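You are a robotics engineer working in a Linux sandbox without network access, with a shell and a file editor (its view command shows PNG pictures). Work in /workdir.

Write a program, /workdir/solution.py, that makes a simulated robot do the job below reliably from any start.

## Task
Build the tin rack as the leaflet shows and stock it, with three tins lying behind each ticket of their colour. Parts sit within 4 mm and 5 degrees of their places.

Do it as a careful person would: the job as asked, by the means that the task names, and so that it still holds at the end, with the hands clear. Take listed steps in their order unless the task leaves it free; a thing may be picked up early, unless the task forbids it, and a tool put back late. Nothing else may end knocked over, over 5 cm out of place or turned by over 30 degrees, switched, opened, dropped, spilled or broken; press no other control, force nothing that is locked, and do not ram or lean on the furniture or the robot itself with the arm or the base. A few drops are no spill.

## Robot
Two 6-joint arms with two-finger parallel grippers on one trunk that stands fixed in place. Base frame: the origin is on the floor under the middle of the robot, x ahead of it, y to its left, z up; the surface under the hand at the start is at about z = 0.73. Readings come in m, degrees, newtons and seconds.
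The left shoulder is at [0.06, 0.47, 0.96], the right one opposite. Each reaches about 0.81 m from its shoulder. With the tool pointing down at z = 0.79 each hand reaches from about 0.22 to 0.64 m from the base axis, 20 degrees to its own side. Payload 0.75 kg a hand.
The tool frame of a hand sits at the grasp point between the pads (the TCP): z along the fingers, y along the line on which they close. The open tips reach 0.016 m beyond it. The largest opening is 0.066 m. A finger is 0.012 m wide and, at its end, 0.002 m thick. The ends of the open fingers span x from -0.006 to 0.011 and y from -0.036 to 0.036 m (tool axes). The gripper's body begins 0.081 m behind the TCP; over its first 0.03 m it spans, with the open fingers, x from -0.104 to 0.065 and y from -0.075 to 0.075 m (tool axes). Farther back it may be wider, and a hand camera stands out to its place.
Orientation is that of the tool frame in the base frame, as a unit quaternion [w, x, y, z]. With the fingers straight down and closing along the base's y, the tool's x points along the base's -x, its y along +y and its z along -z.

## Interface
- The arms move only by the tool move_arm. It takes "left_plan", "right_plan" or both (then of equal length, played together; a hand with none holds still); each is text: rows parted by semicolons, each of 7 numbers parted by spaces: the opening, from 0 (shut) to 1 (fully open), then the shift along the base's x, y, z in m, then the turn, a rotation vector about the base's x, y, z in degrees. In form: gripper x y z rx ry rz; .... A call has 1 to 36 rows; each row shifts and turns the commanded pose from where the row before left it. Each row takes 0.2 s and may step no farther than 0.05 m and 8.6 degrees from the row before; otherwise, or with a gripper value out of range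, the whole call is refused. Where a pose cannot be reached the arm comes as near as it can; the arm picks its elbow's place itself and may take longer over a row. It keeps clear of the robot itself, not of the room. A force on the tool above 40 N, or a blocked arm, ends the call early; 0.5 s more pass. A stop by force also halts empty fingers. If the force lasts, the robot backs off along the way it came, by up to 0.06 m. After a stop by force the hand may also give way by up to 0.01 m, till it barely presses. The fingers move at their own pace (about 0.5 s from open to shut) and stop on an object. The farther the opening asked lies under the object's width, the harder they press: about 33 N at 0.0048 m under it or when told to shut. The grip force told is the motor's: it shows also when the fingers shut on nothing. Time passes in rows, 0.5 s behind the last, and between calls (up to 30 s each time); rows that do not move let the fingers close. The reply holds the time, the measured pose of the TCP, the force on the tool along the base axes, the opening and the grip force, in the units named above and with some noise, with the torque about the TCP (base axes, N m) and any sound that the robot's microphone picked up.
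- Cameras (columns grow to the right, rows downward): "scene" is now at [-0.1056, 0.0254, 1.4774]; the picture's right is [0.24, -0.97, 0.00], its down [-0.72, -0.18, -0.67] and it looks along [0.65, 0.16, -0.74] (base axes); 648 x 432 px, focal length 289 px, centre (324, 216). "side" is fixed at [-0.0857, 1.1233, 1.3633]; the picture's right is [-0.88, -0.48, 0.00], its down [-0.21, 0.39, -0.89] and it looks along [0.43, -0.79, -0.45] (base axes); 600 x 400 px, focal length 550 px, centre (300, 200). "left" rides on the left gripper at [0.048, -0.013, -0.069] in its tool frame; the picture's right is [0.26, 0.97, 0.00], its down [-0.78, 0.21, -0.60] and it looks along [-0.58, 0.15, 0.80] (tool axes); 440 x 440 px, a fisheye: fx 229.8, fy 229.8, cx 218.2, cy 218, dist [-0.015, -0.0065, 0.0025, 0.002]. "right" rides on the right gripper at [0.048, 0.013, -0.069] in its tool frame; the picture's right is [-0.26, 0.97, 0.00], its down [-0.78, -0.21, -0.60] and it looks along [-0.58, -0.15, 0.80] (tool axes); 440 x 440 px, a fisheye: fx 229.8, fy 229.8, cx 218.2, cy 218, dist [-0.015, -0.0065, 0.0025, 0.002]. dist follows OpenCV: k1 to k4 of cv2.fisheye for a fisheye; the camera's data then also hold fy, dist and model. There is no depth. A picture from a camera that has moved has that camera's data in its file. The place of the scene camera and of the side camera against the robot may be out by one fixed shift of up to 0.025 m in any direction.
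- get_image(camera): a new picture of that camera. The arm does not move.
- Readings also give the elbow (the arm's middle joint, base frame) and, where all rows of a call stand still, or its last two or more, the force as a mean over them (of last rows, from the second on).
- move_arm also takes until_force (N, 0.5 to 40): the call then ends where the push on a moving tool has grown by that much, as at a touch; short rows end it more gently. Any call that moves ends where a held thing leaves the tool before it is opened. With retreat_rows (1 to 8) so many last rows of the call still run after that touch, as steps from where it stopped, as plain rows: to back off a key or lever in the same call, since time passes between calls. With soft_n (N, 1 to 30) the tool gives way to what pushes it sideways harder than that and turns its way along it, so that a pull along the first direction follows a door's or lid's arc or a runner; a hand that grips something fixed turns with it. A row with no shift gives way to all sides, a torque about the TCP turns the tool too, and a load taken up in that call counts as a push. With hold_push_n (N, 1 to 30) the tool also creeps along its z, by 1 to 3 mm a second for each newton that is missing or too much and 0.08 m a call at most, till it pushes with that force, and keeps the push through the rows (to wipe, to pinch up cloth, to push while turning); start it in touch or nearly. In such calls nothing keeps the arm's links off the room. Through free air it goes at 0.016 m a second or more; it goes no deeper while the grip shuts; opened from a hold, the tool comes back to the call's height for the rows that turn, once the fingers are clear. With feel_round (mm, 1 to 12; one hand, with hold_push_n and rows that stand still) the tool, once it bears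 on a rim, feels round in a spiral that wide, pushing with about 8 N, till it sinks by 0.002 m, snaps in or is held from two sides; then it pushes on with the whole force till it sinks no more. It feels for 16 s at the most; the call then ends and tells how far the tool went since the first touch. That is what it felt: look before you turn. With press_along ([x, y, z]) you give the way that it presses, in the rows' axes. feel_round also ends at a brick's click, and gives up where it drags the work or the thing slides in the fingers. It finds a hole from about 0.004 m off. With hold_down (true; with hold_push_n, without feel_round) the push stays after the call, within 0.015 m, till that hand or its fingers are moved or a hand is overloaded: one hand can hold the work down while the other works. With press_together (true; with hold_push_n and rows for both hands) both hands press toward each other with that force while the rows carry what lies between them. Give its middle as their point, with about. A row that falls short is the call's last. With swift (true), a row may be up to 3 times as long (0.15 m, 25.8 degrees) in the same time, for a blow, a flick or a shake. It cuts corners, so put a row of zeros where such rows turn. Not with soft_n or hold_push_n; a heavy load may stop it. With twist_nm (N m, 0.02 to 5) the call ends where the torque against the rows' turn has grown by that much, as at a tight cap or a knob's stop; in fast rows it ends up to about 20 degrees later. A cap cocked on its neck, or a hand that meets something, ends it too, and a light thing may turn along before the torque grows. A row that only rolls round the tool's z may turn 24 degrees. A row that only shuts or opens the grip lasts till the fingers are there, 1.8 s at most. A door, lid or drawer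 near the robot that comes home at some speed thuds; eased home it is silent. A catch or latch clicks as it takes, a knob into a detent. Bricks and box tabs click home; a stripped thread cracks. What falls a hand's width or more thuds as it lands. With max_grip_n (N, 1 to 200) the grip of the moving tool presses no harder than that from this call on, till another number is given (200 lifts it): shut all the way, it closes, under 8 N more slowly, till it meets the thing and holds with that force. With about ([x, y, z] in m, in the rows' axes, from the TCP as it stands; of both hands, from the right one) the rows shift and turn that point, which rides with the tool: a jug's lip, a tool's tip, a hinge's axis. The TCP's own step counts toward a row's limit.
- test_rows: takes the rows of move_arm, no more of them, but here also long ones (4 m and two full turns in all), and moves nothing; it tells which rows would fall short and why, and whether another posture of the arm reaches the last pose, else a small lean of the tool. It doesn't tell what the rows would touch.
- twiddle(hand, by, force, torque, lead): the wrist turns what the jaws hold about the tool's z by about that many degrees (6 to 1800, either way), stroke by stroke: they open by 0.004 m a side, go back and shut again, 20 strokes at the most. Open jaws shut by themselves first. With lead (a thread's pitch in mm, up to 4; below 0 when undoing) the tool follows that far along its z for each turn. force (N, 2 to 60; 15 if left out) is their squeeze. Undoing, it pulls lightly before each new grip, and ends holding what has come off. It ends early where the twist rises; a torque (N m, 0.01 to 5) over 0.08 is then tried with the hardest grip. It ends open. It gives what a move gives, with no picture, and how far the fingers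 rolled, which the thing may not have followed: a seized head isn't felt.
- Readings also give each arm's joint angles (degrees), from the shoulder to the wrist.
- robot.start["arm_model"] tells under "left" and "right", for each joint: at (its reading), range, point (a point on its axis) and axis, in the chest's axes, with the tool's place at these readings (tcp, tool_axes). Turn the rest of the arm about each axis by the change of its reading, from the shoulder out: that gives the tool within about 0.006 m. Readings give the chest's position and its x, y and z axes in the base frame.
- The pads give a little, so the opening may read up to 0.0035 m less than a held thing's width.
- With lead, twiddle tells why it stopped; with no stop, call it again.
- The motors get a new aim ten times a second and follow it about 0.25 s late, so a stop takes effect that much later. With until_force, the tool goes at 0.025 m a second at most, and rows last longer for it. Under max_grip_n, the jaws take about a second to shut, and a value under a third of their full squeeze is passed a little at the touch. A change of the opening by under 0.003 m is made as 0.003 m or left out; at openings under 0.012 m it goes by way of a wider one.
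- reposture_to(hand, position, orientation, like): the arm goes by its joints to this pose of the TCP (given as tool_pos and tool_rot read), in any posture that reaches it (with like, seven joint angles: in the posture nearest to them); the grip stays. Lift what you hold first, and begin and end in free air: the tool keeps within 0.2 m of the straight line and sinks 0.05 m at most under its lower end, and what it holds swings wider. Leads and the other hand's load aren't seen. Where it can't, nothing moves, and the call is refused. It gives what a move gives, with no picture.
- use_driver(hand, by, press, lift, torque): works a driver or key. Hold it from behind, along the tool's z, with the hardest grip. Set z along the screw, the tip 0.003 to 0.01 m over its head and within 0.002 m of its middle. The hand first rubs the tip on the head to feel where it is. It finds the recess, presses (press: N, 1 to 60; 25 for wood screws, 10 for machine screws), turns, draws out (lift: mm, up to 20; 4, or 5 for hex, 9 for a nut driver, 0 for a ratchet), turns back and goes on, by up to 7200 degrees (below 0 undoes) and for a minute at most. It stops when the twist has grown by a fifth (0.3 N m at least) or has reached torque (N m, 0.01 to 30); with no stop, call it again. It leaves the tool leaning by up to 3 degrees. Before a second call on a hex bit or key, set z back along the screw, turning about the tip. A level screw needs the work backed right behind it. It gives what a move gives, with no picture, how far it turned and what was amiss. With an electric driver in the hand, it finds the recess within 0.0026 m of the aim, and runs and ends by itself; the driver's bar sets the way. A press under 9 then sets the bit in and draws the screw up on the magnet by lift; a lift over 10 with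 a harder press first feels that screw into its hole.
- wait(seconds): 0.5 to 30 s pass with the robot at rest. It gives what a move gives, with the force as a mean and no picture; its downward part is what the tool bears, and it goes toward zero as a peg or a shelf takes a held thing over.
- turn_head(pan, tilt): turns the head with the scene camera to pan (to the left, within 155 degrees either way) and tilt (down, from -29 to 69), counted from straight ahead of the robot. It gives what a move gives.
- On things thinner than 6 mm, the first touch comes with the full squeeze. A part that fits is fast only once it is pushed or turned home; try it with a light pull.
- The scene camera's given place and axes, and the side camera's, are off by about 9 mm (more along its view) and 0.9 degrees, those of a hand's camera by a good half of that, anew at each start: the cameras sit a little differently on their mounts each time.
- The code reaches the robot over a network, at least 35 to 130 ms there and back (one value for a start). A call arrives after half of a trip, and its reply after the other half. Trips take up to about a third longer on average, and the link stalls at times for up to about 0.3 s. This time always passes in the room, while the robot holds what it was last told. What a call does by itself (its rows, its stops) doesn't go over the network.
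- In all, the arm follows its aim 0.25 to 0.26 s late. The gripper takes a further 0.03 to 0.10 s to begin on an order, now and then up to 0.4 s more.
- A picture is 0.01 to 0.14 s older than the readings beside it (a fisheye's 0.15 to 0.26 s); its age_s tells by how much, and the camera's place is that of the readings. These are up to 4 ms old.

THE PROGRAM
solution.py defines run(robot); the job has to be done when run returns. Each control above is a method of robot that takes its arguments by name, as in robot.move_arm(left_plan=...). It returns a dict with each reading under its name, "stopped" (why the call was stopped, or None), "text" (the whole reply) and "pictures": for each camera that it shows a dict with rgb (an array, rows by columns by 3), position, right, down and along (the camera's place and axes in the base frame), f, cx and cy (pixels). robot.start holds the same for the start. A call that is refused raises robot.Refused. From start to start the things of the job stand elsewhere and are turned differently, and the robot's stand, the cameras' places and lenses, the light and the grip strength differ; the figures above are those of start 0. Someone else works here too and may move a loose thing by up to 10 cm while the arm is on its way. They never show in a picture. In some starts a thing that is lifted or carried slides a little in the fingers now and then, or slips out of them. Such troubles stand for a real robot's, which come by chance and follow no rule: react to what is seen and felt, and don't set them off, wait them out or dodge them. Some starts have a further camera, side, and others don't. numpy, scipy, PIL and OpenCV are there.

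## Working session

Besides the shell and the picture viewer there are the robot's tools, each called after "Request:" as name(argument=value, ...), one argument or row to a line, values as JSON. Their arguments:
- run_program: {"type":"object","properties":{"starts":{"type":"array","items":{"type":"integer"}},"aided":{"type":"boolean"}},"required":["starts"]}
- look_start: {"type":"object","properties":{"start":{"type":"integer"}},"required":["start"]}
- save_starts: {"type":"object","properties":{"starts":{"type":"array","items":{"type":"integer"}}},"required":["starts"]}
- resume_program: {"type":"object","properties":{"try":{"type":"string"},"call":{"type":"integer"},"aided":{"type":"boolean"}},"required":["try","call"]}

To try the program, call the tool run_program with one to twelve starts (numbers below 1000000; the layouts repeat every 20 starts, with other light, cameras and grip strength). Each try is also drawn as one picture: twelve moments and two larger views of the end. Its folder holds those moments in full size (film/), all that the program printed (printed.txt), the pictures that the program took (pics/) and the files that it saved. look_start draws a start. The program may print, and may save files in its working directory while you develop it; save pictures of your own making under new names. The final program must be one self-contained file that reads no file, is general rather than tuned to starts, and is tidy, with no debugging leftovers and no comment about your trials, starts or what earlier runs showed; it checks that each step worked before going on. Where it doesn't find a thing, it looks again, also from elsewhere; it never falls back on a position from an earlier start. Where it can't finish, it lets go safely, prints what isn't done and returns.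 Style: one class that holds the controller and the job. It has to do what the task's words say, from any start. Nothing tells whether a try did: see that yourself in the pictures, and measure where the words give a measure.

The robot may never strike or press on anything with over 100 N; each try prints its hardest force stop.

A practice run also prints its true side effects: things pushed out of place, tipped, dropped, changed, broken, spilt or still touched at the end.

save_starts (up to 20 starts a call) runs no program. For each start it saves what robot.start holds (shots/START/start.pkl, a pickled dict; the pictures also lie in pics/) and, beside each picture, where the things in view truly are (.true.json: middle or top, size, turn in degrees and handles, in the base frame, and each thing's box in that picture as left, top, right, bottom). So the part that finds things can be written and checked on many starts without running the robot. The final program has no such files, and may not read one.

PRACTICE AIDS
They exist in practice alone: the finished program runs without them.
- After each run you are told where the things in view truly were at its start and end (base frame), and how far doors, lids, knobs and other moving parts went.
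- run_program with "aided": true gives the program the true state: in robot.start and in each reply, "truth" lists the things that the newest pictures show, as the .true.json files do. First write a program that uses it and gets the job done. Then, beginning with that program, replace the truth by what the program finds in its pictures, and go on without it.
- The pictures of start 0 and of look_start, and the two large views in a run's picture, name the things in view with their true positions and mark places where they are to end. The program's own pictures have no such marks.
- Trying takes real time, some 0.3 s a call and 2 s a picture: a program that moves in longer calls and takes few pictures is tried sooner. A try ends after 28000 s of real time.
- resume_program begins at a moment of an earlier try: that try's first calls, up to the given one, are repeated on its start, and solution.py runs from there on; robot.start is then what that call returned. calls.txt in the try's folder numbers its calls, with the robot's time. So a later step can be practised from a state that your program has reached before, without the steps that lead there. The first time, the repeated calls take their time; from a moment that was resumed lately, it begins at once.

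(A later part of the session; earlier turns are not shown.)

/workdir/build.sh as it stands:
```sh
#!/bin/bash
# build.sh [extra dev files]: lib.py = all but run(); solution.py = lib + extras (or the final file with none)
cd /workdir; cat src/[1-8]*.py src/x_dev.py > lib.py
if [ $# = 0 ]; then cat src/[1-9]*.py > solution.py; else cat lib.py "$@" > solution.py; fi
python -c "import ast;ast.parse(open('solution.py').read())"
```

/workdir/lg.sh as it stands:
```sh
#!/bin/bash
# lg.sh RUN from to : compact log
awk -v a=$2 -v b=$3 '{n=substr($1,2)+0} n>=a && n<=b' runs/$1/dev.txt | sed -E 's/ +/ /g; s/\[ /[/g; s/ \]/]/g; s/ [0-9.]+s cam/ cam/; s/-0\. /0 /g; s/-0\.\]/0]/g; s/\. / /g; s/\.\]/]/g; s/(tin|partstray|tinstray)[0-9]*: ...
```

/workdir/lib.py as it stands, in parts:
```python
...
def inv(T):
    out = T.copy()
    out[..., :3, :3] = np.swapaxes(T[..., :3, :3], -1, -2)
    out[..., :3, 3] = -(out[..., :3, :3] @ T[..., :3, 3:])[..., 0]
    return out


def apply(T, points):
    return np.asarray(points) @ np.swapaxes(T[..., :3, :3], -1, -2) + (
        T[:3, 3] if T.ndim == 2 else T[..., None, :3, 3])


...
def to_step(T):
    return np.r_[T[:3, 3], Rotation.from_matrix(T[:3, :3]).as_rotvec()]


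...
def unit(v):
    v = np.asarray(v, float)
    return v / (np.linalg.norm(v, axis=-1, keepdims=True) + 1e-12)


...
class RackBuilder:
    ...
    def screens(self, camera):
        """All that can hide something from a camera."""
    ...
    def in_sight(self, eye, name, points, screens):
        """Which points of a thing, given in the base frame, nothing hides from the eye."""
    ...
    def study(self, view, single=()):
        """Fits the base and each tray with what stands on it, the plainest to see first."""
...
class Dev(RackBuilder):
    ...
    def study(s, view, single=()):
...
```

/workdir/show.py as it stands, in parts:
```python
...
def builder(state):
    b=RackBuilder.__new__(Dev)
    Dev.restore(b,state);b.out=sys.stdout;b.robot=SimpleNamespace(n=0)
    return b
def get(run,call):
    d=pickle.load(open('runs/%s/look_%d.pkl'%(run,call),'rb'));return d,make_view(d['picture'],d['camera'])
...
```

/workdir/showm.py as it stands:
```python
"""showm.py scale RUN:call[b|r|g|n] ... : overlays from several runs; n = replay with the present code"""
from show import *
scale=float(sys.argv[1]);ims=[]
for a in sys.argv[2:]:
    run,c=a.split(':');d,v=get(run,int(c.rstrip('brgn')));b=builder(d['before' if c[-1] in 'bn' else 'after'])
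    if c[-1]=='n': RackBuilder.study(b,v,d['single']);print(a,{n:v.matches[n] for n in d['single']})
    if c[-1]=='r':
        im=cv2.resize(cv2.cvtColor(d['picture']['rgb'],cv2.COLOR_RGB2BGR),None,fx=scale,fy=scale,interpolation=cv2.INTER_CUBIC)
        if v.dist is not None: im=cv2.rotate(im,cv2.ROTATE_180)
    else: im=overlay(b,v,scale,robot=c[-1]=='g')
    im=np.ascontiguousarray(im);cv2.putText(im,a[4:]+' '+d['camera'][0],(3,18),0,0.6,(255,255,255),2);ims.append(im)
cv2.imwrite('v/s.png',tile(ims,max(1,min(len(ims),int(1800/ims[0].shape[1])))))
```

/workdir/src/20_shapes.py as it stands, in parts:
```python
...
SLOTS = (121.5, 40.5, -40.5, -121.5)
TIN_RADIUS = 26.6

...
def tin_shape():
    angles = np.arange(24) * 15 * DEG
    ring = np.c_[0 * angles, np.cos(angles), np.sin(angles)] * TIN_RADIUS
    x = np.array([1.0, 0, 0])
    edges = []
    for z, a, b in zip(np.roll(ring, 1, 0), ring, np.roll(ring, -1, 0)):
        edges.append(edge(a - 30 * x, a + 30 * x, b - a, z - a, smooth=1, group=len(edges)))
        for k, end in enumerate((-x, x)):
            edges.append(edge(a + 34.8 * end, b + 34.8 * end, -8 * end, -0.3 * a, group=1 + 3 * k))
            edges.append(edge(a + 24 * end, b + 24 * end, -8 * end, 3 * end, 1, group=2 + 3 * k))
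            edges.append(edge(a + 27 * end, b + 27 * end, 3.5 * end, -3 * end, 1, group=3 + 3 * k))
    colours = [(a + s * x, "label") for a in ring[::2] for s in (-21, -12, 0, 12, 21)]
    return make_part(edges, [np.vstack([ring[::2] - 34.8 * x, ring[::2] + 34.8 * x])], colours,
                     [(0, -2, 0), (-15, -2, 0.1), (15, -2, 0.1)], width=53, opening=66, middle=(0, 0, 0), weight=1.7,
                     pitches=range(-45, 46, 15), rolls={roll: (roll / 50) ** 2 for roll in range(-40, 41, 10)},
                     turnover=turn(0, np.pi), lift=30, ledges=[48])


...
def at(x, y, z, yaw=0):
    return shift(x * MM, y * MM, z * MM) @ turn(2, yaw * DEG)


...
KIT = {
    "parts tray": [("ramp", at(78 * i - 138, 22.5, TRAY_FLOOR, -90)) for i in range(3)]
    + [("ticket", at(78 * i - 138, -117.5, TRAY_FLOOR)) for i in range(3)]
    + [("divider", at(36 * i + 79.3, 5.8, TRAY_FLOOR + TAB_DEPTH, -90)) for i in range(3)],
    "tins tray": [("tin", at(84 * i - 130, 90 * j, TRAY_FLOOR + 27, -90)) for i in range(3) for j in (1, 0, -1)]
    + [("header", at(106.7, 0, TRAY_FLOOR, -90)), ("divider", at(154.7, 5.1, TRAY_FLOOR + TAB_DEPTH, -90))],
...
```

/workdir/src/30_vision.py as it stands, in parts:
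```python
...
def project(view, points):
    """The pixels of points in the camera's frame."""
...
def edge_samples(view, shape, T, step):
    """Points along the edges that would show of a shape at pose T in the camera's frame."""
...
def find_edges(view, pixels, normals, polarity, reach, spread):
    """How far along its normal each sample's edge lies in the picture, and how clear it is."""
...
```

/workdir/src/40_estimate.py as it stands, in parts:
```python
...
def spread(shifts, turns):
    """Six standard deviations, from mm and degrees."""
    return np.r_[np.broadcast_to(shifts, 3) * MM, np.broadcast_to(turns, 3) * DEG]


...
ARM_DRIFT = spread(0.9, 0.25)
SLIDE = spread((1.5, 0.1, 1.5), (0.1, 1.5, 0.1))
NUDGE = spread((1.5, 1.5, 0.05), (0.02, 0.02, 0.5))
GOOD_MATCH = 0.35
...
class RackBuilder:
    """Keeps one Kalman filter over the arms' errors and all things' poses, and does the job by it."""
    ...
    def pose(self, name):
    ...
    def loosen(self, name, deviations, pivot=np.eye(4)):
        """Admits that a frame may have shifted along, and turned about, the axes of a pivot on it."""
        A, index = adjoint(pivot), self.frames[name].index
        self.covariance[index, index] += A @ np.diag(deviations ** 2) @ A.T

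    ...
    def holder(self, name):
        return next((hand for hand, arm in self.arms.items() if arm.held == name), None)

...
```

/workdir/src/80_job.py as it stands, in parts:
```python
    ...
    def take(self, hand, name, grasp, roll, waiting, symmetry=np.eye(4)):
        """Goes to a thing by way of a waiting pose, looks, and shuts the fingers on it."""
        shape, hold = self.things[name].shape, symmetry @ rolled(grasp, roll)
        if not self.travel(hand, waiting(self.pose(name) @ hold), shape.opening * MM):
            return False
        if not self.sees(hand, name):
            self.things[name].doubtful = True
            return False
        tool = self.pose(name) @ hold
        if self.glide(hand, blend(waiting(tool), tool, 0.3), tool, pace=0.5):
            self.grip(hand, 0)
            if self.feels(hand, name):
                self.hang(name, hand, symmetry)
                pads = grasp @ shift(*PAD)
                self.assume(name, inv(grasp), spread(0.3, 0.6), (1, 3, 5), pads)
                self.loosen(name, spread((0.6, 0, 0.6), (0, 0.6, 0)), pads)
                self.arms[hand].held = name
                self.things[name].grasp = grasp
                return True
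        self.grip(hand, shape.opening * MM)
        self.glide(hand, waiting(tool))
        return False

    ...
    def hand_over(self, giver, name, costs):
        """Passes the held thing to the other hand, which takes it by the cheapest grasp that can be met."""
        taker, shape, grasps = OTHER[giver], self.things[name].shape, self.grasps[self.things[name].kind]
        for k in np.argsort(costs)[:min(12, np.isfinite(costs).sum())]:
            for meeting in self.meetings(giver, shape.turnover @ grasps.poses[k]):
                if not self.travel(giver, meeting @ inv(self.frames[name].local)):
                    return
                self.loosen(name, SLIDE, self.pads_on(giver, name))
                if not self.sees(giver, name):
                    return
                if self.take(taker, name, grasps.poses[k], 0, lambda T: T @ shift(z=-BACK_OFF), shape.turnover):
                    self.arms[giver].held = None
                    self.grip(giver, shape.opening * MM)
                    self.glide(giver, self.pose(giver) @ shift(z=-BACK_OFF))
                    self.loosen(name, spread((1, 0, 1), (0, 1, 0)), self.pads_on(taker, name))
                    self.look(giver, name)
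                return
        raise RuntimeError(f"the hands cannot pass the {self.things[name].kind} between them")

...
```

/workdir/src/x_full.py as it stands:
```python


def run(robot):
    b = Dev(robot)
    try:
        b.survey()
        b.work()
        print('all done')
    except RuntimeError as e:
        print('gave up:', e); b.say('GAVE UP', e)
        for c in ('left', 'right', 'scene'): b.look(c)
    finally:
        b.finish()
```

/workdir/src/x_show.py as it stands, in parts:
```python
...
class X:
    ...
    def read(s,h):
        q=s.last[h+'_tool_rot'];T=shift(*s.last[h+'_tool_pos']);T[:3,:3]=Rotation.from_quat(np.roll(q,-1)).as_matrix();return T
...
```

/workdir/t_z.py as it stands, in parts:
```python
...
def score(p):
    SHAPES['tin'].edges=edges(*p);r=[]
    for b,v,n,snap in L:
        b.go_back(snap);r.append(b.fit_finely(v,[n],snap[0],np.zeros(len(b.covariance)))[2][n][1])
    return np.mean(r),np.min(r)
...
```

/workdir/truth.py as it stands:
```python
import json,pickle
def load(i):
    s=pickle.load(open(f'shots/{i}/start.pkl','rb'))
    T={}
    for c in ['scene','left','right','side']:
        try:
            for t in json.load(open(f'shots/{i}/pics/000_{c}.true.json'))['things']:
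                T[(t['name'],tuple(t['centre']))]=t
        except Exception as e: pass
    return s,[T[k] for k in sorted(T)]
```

```bash
cd /workdir && export OMP_NUM_THREADS=1 OPENBLAS_NUM_THREADS=1; python - <<'E'
from truth import load
s,T=load(1)
for t in T:
    print(t)
    if 'tin' in t['name'] and 'rack' not in t['name']: break
E
sed -i '/^p=np.array/,$d' t_z.py; cat >> t_z.py <<'E'
for p in ([24,26.6,35,27,27],[23.8,26.5,34.8,26.8,26.8],[23.7,26.3,34.5,26.6,26.6],[23.9,26.5,35,27,26.8],[23.6,26.2,34.5,26.5,26.5]): print(p,score(p))
E
python t_z.py; grep -h "took" runs/010_start1/dev.txt | tail -4; grep -h "DONE tin" runs/010_start[189]/dev.txt | sed -E 's/ +/ /g'
```

```text
{'name': 'milk ticket', 'centre': [0.31, 0.227, 0.752], 'size': [0.04, 0.002, 0.036], 'yaw': 0.0, 'tilt': 0, 'foot_top_z': [0.734, 0.77], 'box': [359, 263, 387, 290]}
{'name': 'peas ticket', 'centre': [0.466, 0.227, 0.752], 'size': [0.04, 0.002, 0.036], 'yaw': 0.0, 'tilt': 0, 'foot_top_z': [0.734, 0.77], 'box': [262, 245, 285, 271]}
{'name': 'ramp', 'centre': [0.31, 0.367, 0.763], 'size': [0.05, 0.215, 0.058], 'yaw': 180.0, 'tilt': 0, 'foot_top_z': [0.734, 0.792], 'box': [283, 262, 385, 400]}
{'name': 'ramp', 'centre': [0.388, 0.367, 0.763], 'size': [0.05, 0.215, 0.058], 'yaw': 180.0, 'tilt': 0, 'foot_top_z': [0.734, 0.792], 'box': [216, 252, 330, 387]}
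{'name': 'ramp', 'centre': [0.466, 0.367, 0.763], 'size': [0.05, 0.215, 0.058], 'yaw': 180.0, 'tilt': 0, 'foot_top_z': [0.734, 0.792], 'box': [156, 243, 279, 369]}
{'name': 'small garden pea tin', 'centre': [0.299, -0.379, 0.761], 'size': [0.07, 0.054, 0.054], 'yaw': -92.0, 'tilt': 0, 'foot_top_z': [0.734, 0.788], 'box': [434, 145, 459, 170]}
47
[24, 26.6, 35, 27, 27] (np.float64(0.8374828461773228), np.float64(0.43983402489626555))
[23.8, 26.5, 34.8, 26.8, 26.8] (np.float64(0.8153035417447474), np.float64(0.4730290456431535))
[23.7, 26.3, 34.5, 26.6, 26.6] (np.float64(0.7717867223684965), np.float64(0.5481171548117155))
[23.9, 26.5, 35, 27, 26.8] (np.float64(0.8003168169547323), np.float64(0.5020746887966805))
[23.6, 26.2, 34.5, 26.5, 26.5] (np.float64(0.7535887870315493), np.float64(0.540084388185654))
[351 668] took gap 53.2 force 33 u-15.5 y0.0 z-2.3 p-0.1
[358 687] took gap 53.0 force 33 u15.6 y-0.0 z-1.4 p-0.2f
[379 728] took gap 53.0 force 33 u0.2 y0.0 z-3.4 p-15.0
[398 765] took gap 53.0 force 33 u0.9 y0.0 z-2.3 p0.0
[257 502] DONE tin 20 [ 0.8 -1.3 1.8][-0. 0. -0.7] 42s
[275 535] DONE tin 15 [ 0.9 -1.7 1.3][ 0.5 0. -0.2] 33s
[293 566] DONE tin 13 [-0.4 -0.9 1.1][ 0.6 -0. -0.3] 31s
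[311 601] DONE tin 16 [ 0.9 -0.7 1.6][ 0.7 -0. -0.6] 34s
[329 630] DONE tin 18 [ 1.3 -0.6 1.1][ 0.4 -0. -0.2] 29s
[347 660] DONE tin 17 [ 0.2 -0.3 0.9][ 0.1 0. -0.3] 30s
[375 717] DONE tin 12 [2.2 0.2 0.9][-0.1 0. -0.4] 57s
[394 756] DONE tin 14 [ 1.3 -2.9 1.6][ 0.1 0. -0.4] 39s
[412 783] DONE tin 19 [ 1.7 -0.6 0.3][0.6 0. 0.1] 27s
[272 541] DONE tin 12 [0.4 1. 1.5][-0.2 0. -0.3] 41s
[291 575] DONE tin 15 [-0.5 -2.3 1.8][-0.2 0. -0.3] 34s
[309 606] DONE tin 13 [0.1 0.5 0.9][ 0.1 -0. -0.3] 31s
[337 664] DONE tin 16 [ 1.2 -1.6 1. ][-0. 0. -0.] 58s
[356 697] DONE tin 18 [ 0.3 -2.1 1. ][ 0.5 0. -0.3] 34s
[374 727] DONE tin 17 [0.6 0.2 0.8][ 0. 0. -0.3] 30s
[402 784] DONE tin 20 [1.8 1.4 0.4][0.1 0. 0.2] 57s
[421 822] DONE tin 14 [0.7 1. 1.2][0.3 0. 0.1] 38s
[439 850] DONE tin 19 [0.9 0.9 0.7][ 0.7 0. -0.1] 28s
[269 512] DONE tin 12 [-0.2 0.8 0.9][ 0.3 -0. -2.2] 40s
[296 570] DONE tin 14 [-0.1 0.7 1. ][-0. 0. -0.4] 58s
[315 608] DONE tin 17 [ 0.5 -0.4 1.9][-0.1 0. -0.6] 39s
[344 671] DONE tin 16 [ 1.3 -0.8 0.8][ 0.1 0. -0.2] 63s
[372 729] DONE tin 15 [0.5 0.2 1.9][ 0. 0. -0.4] 58s
[391 764] DONE tin 19 [ 1.5 -0.7 0.7][ 0.4 0. -0.3] 36s
[418 816] DONE tin 20 [2.2 0.6 1. ][-0.1 0. -0.5] 52s
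[446 874] DONE tin 18 [1.6 0.4 0.6][ 0. -0. -0.3] 58s
[465 909] DONE tin 13 [1.4 0.3 1.3][-0.2 -0. -0.1] 36s
```

```bash
cd /workdir && export OMP_NUM_THREADS=1 OPENBLAS_NUM_THREADS=1; python - <<'E'
p='src/20_shapes.py';s=open(p).read()
s=s.replace("TIN_RADIUS = 26.6","TIN_RADIUS = 27").replace("34.8","35").replace("a + 27 * end, b + 27 * end, 3.5 * end, -3 * end","a + 26.6 * end, b + 26.6 * end, 3.5 * end, -3 * end").replace("width=53, opening=66","width=54, opening=66").replace("TRAY_FLOOR + 27,","TRAY_FLOOR + TIN_RADIUS,")
open(p,'w').write(s)
p='src/40_estimate.py';s=open(p).read()
s=s.replace("SLIDE = spread((1.5, 0.1, 1.5), (0.1, 1.5, 0.1))","SLIDE = spread((1.5, 0, 1.5), (0, 1.5, 0))\nWOBBLE = spread(0.1, 0.15)")
s=s.replace("NUDGE = spread((1.5, 1.5, 0.05), (0.02, 0.02, 0.5))","NUDGE = spread((1.5, 1.5, 0), (0, 0, 0.5))")
open(p,'w').write(s)
p='src/80_job.py';s=open(p).read()
s=s.replace("self.loosen(name, SLIDE, self","self.loosen(name, SLIDE + WOBBLE, self").replace("spread(0.3, 0.6), (1, 3, 5)","spread(0.3, 0.6 + 0.2 * abs(roll)), (1, 3, 5)")
open(p,'w').write(s)
E
./build.sh src/x_full.py
cat > t_z.py <<'E'
from show import *
import glob
def classes(b,v,name):
    T=b.pose(name);C=b.pose(v.camera);sh=b.things[name].shape;out=[]
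    al=abs(unit(sh.edges[:,3:6]-sh.edges[:,:3])[:,0])>0.7
    for m in (al,~al):
        P,N,pol,g=edge_samples(v,SimpleNamespace(edges=sh.edges[m]),inv(C)@T,5)
        k=b.in_sight(C[:3,3],name,apply(T,P),b.screens(v.camera))
        if not k.any(): out.append((0,0));continue
        o,c=find_edges(v,project(v,apply(inv(C)@T,P[k])),N[k],pol[k],2,0.8);out.append((int(k.sum()),int(((c>0)&(abs(o)<0.9)).sum())))
    return out
rng=np.random.default_rng(0);R={}
for run in sys.argv[1:]:
    L=open('runs/%s/dev.txt'%run).read().split('\n')
    for i,l in enumerate(L):
        if 'TAKE' in l and 'look' in L[i+2]:
            c=int(L[i+2][1:].split()[0]);d,v=get(run,c);n=d['single'][0]
            for dx in (0,rng.choice([-1,1])*rng.uniform(20,60)):
                b=builder(d['before'])
                if b.holder(n): break
                if b.frames[n].parent in KIT: b.loosen(b.frames[n].parent,NUDGE)
                b.frames[n].local=b.frames[n].local@at(dx,0,0)
                RackBuilder.study(b,v,d['single']);cl=classes(b,v,n);res=to_step(inv(builder(d['after']).pose(n))@b.pose(n))[0]*1e3
                R.setdefault((b.things[n].kind,dx!=0),[]).append('%d/%.2f(%d/%d)%s'%(*v.matches[n],cl[1][1],cl[1][0],'*' if dx and abs(res)<5 else ''))
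for k in sorted(R): print(k,' '.join(R[k]))
E
(python t_z.py 010_start1 010_start8 010_start6 >v/r1.txt & python t_z.py 010_start9 010_start3 010_start10 > v/r2.txt; wait); sort v/r1.txt v/r2.txt
```

```text
('divider', False) 106/0.95(22/28) 97/0.96(25/28) 75/1.00(2/3) 94/0.93(24/27) 69/0.94(0/2) 56/1.00(0/1) 56/1.00(3/4) 53/1.00(0/0) 91/0.84(7/13) 77/0.90(9/15) 74/0.96(5/8) 61/1.00(0/0)
('divider', False) 57/1.00(0/0) 92/0.84(4/9) 82/0.93(6/10) 110/0.85(15/29) 54/0.98(0/0) 103/0.93(21/29) 98/0.94(22/27) 121/0.93(29/39) 69/1.00(0/0) 82/0.85(17/25) 118/0.88(30/36) 97/0.97(25/26)
('divider', np.True_) 60/0.67(0/3) 80/0.34(2/11) 85/0.68(2/9) 89/0.56(3/10) 86/0.40(8/39) 106/0.92(18/26) 88/0.76(10/31) 101/0.83(7/22) 70/0.91(1/7) 79/0.84(17/27) 115/0.74(16/35) 110/0.78(14/29)
('divider', np.True_) 91/0.68(6/29) 112/0.62(11/32) 72/0.86(4/9) 97/0.91(20/27) 67/0.96(2/2) 55/0.96(1/1) 56/0.54(1/1) 54/0.80(2/3) 92/0.47(6/29) 69/0.43(4/25) 91/0.57(4/35) 60/0.95(1/2)
('header', False) 36/0.92(3/4) 25/0.96(0/0) 50/0.94(8/10)
('header', False) 48/0.79(8/12) 19/0.84(0/0) 48/0.96(11/12)
('header', np.True_) 37/0.86(3/3) 26/0.92(2/2) 32/0.94(2/4)
('header', np.True_) 43/0.77(4/11) 19/0.95(0/1) 46/0.78(1/7)
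('ramp', False) 160/0.85(54/74) 82/1.00(14/14) 82/1.00(12/12) 125/0.94(35/43) 83/1.00(14/14) 145/0.88(42/61) 160/0.94(70/78) 151/0.91(59/70) 85/1.00(11/11)
('ramp', False) 84/0.99(14/14) 161/0.91(62/74) 82/0.99(11/12) 81/1.00(15/15) 162/0.76(52/75) 80/1.00(12/12) 84/1.00(14/14) 161/0.82(53/76) 81/1.00(12/12)
('ramp', np.True_) 101/0.58(14/22) 161/0.89(59/74)* 82/0.99(12/12)* 118/0.03(1/37) 162/0.85(54/75)* 119/0.31(1/40) 174/0.01(1/85) 162/0.82(53/76)* 152/0.25(0/61)
('ramp', np.True_) 160/0.86(53/74)* 84/0.87(3/13)* 81/0.98(10/12)* 124/0.81(24/44) 87/0.78(2/13) 149/0.09(12/65) 143/0.78(31/60) 146/0.82(36/64)* 84/1.00(11/11)*
('ticket', False) 24/0.79(6/11) 21/0.90(6/8) 21/1.00(8/8) 25/0.60(4/12) 22/0.82(4/8) 22/0.91(7/8) 26/0.69(8/14) 19/0.84(4/6)
('ticket', False) 24/0.83(7/11) 22/0.95(7/8) 22/0.91(7/8) 29/0.76(8/14) 24/0.83(6/9) 22/0.91(7/8) 28/0.96(13/14) 24/0.92(7/9) 25/0.92(8/10)
('ticket', np.True_) 10/0.20(0/5) 19/0.68(2/5) 18/0.78(1/5) 26/0.69(3/12) 11/0.27(2/7) 22/0.73(2/8) 11/0.27(3/6) 1/0.00(0/1) 21/0.81(3/6)
('ticket', np.True_) 25/0.44(4/9) 1/0.00(0/1) 0/0.00(0/0) 14/0.71(8/10) 11/0.09(0/1) 19/0.74(1/5) 27/0.52(1/15) 22/0.55(5/13)
('tin', False) 154/0.91(109/125) 195/0.86(124/145) 158/0.89(109/126) 157/0.91(105/120) 145/0.92(103/111) 160/0.90(109/123) 157/0.75(79/119) 169/0.84(119/138) 119/0.95(98/103) 129/0.94(98/104) 146/0.92(106/114) 119/0.96(99/104) 134/0.96(100/103)
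('tin', False) 169/0.74(99/134) 152/0.93(107/113) 151/0.87(102/119) 151/0.91(105/113) 152/0.88(99/113) 151/0.89(106/119) 156/0.82(114/126) 154/0.82(103/110) 148/0.87(97/114) 185/0.71(110/149) 151/0.87(98/118) 163/0.79(110/129) 158/0.84(104/119) 155/0.77(105/119) 163/0.80(109/123) 157/0.89(110/119) 155/0.78(90/121)
('tin', np.True_) 156/0.90(109/125)* 81/0.53(41/72) 158/0.90(108/126)* 150/0.08(4/120) 122/0.18(5/91) 161/0.91(110/122)* 157/0.75(77/119)* 75/0.49(31/63) 119/0.96(98/103)* 129/0.96(98/104)* 146/0.94(106/114)* 119/0.97(98/104)* 104/0.14(11/90)
('tin', np.True_) 93/0.26(16/80) 152/0.92(105/113)* 151/0.88(104/119)* 153/0.15(7/125) 152/0.91(105/113)* 152/0.90(110/119)* 109/0.31(20/91) 154/0.88(106/110)* 148/0.91(108/114)* 107/0.17(12/81) 151/0.87(100/118)* 163/0.77(111/129)* 158/0.87(105/119)* 154/0.83(107/119)* 162/0.74(112/122)* 157/0.90(109/119)* 145/0.15(19/114)
```

```bash
cd /workdir && export OMP_NUM_THREADS=1 OPENBLAS_NUM_THREADS=1; ls runs/010_start3/look_* | sort -t_ -k3 -n | tail -1;  python showm.py 1.35 010_start0:65 010_start3:332 010_start0:62n 010_start0:44
```

```text
runs/010_start3/look_351.pklTraceback (most recent call last):
  File "/workdir/showm.py", line 5, in <module>
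    run,c=a.split(':');d,v=get(run,int(c.rstrip('brgn')));b=builder(d['before' if c[-1] in 'bn' else 'after'])
                           ~~~^^^^^^^^^^^^^^^^^^^^^^^^^^^
  File "/workdir/show.py", line 10, in get
    d=pickle.load(open('runs/%s/look_%d.pkl'%(run,call),'rb'));return d,make_view(d['picture'],d['camera'])
                  ~~~~^^^^^^^^^^^^^^^^^^^^^^^^^^^^^^^^^^^^^^^
FileNotFoundError: [Errno 2] No such file or directory: 'runs/010_start3/look_332.pkl'
```

View /workdir/v/s.png

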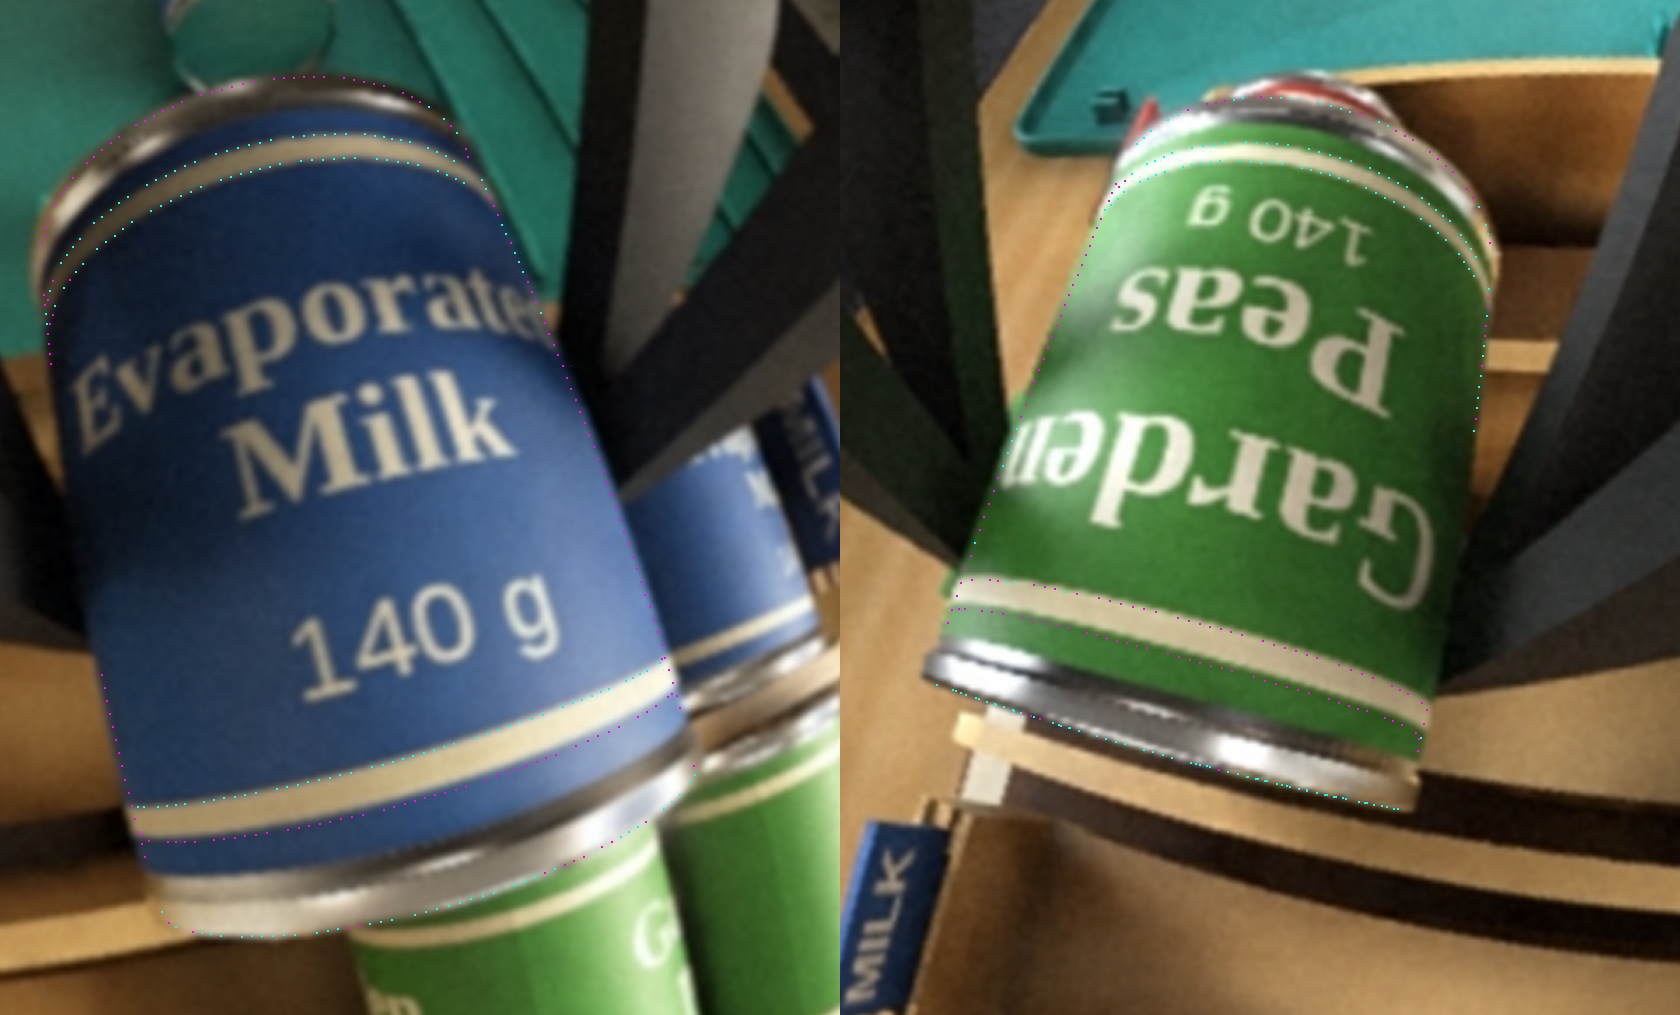

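```bash
cd /workdir && export OMP_NUM_THREADS=1 OPENBLAS_NUM_THREADS=1; python showm.py 1.2 010_start0:65 010_start3:351 010_start0:62n 010_start0:44
```

```text
010_start0:62n {'ramp 4': (92, np.float64(0.5869565217391305))}
```

View /workdir/v/s.png

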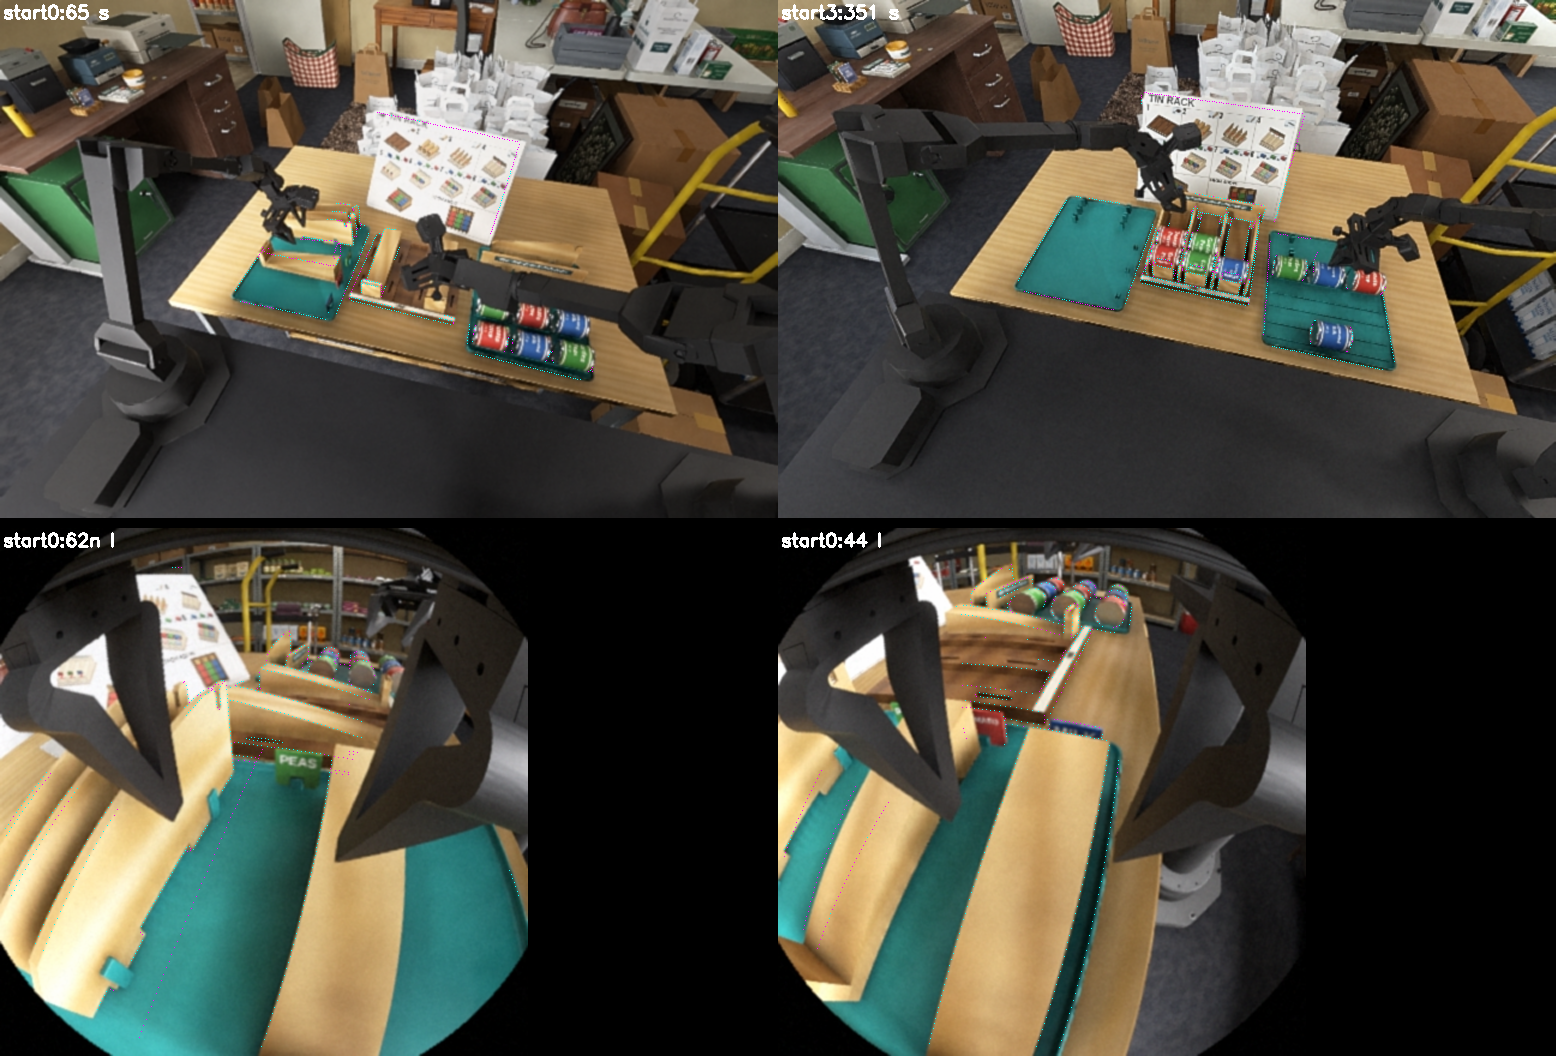

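```bash
cd /workdir && ./lg.sh 010_start4 58 75 260; ./lg.sh 010_start3 343 350 260; tail -8 runs/010_start4/calls.txt | cut -c1-250; python - <<'E'
from truth import load
import numpy as np
for i in range(20):
    s,T=load(i);B=[t for t in T if 'base' in t['name']][0]
    print(i,B['centre'][:2],B['yaw']+90,end=' | ')
E
```

```text
[58 136] l touch [524 129 780] err [1.6 -1.6 2.6] [-0.3 -0.5 -0.1] F [1.8 -1.4 1.2] gap 49.6 off [-0.8 0.3 7.6][0.2 0.2 -0.1]
[59 138] l touch [525 129 773] err [2.9 -1.7 7.6] [-0.3 -0.9 -0.1] F [-4.8 3.4 7.1] gap 49.6 off [0.7 0.3 0.4][0.2 -0.3 -0.1]
[60 139] l touch [524 129 774] err [-0.3 0.1 0.9] [0 0.1 0] F [-12.6 8.9 0.8] gap 49.6 
[62 142] l move [525 129 827] err [-0.8 0.2 -0.7] [0.2 0.1 -0.1] F [5.7 -3.7 -3.3] gap 59.5 
[63 142] look right cam [0 0.1 -0.1][0 0 0] base:190/0.93 ramp2:120/0.82 ramp 2[-0.3 0.3 0.4][0.5 0.2 -0.1] off [0.4 0.6 0.8][0.7 -0.1 -0.2]
[64 142] look left cam [0.1 0.3 0.2][-0.1 0 0] base:254/0.93 ramp2:141/0.99 ramp 2[0 -0.2 0][-0.4 0.1 0.2] off [0.4 0.5 0.8][0.2 0.1 -0.1]
[64 142] DONE ramp 2 [0.4 0.5 0.8][0.2 0.1 -0.1] 41s
[64 142] MARK bring ramp 4 to y=0
[64 142] TAKE left ramp 4 u12.5 y0.0 z28.3 p15.0 roll 5
[65 147] l move [508 361 826] err [1.1 0.6 -0.2] [0 0.1 0.1] F [0.4 -1.6 3] gap 62.6 
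[66 147] look left cam [-0.1 -0.1 -0.6][-0.3 -0.2 0.1] base:45/0.96 ramp4:82/1.00 
[67 149] l move [509 355 774] err [-0.1 0.8 1] [0 0.2 0.1] F [0.2 0.8 2.5] gap 62.6 
[68 150] took gap 50.3 force 20 u11.7 y0.0 z29.1 p15.0
[69 153] TEXT stopped in row 5 (left hand): the held thing left the tool; the commanded pose is now the measured one []
[70 154] l touch [511 356 805] err [1.6 0.9 1.8] [0.3 -0.4 -0.1] F [1.6 -0.2 -1.6] gap 0.0 FAILED 
[70 154] NOT DONE ramp 4 [5.9 319.9 32.5][4.5 -3.7 -88] 12s
[70 154] GAVE UP the ramp slipped out
[71 154] look left cam [-0.3 -0.1 -0.6][0 0.1 0] 
[72 154] look right cam [0.1 0.2 0.1][0 0 0] base:229/0.88 
[73 154] look scene cam [0.8 0.5 0.6][0 0.1 0] base:140/0.84 
[73 154] MARK end
[343 642] r move [474 -268 823] err [-1.1 1.7 0.6] [0.3 0 0.1] F [5.7 2 -2.7] gap 65.9 
[344 642] look right cam [-0.8 0.5 0.1][0 -0.1 -0.1] tin19:133/0.72 
[345 644] r move [475 -264 768] err [-0.2 -0.6 -0.3] [0.1 0.1 0.1] F [-4.8 -2.3 2.2] gap 65.9 
[346 646] took gap 53.3 force 28 u-0.3 y0.0 z-2.3 p-15.2
[347 648] TEXT stopped in row 5 (right hand): the held thing left the tool; the commanded pose is now the measured one []
[348 649] r touch [478 -262 805] err [2 0.5 6.7] [0.1 -0.8 0.1] F [-0.1 0.1 -2.3] gap 0.0 FAILED 
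[348 649] NOT DONE tin 19 [13 -228 6.2][0.1 -1 1.5] 11s
[348 649] GAVE UP the tin slipped out
[349 649] look left cam [0 0.1 -0.1][0 0 0] base:50/0.84 
[350 649] look right cam [-0.3 0.2 -0.4][-0.1 0 0.1] tinstray:41/0.46 
66 147.0 s get_image
67 149.0 s move_arm
68 150.5 s move_arm
69 152.7 s move_arm
70 153.5 s reposture_to
71 153.6 s get_image
72 153.8 s get_image
73 154.0 s get_image
0 [0.511, 0.097] -2.0 | 1 [0.437, 0.041] 4.0 | 2 [0.544, 0.149] 0.0 | 3 [0.482, 0.048] -2.0 | 4 [0.501, 0.048] -2.0 | 5 [0.452, 0.027] -6.0 | 6 [0.466, -0.054] -2.0 | 7 [0.56, -0.002] -1.0 | 8 [0.489, 0.031] 1.0 | 9 [0.525, 0.09] 0.0 | 10 [0.448, 0.032] -6.0 | 11 [0.512, 0.143] 0.0 | 12 [0.514, 0.147] 2.0 | 13 [0.477, 0.014] -2.0 | 14 [0.483, 0.04] 4.0 | 15 [0.526, 0.031] -1.0 | 16 [0.537, 0.101] 0.0 | 17 [0.488, 0.032] 0.0 | 18 [0.435, 0.039] -1.0 | 19 [0.447, 0.04] -2.0 | 
```

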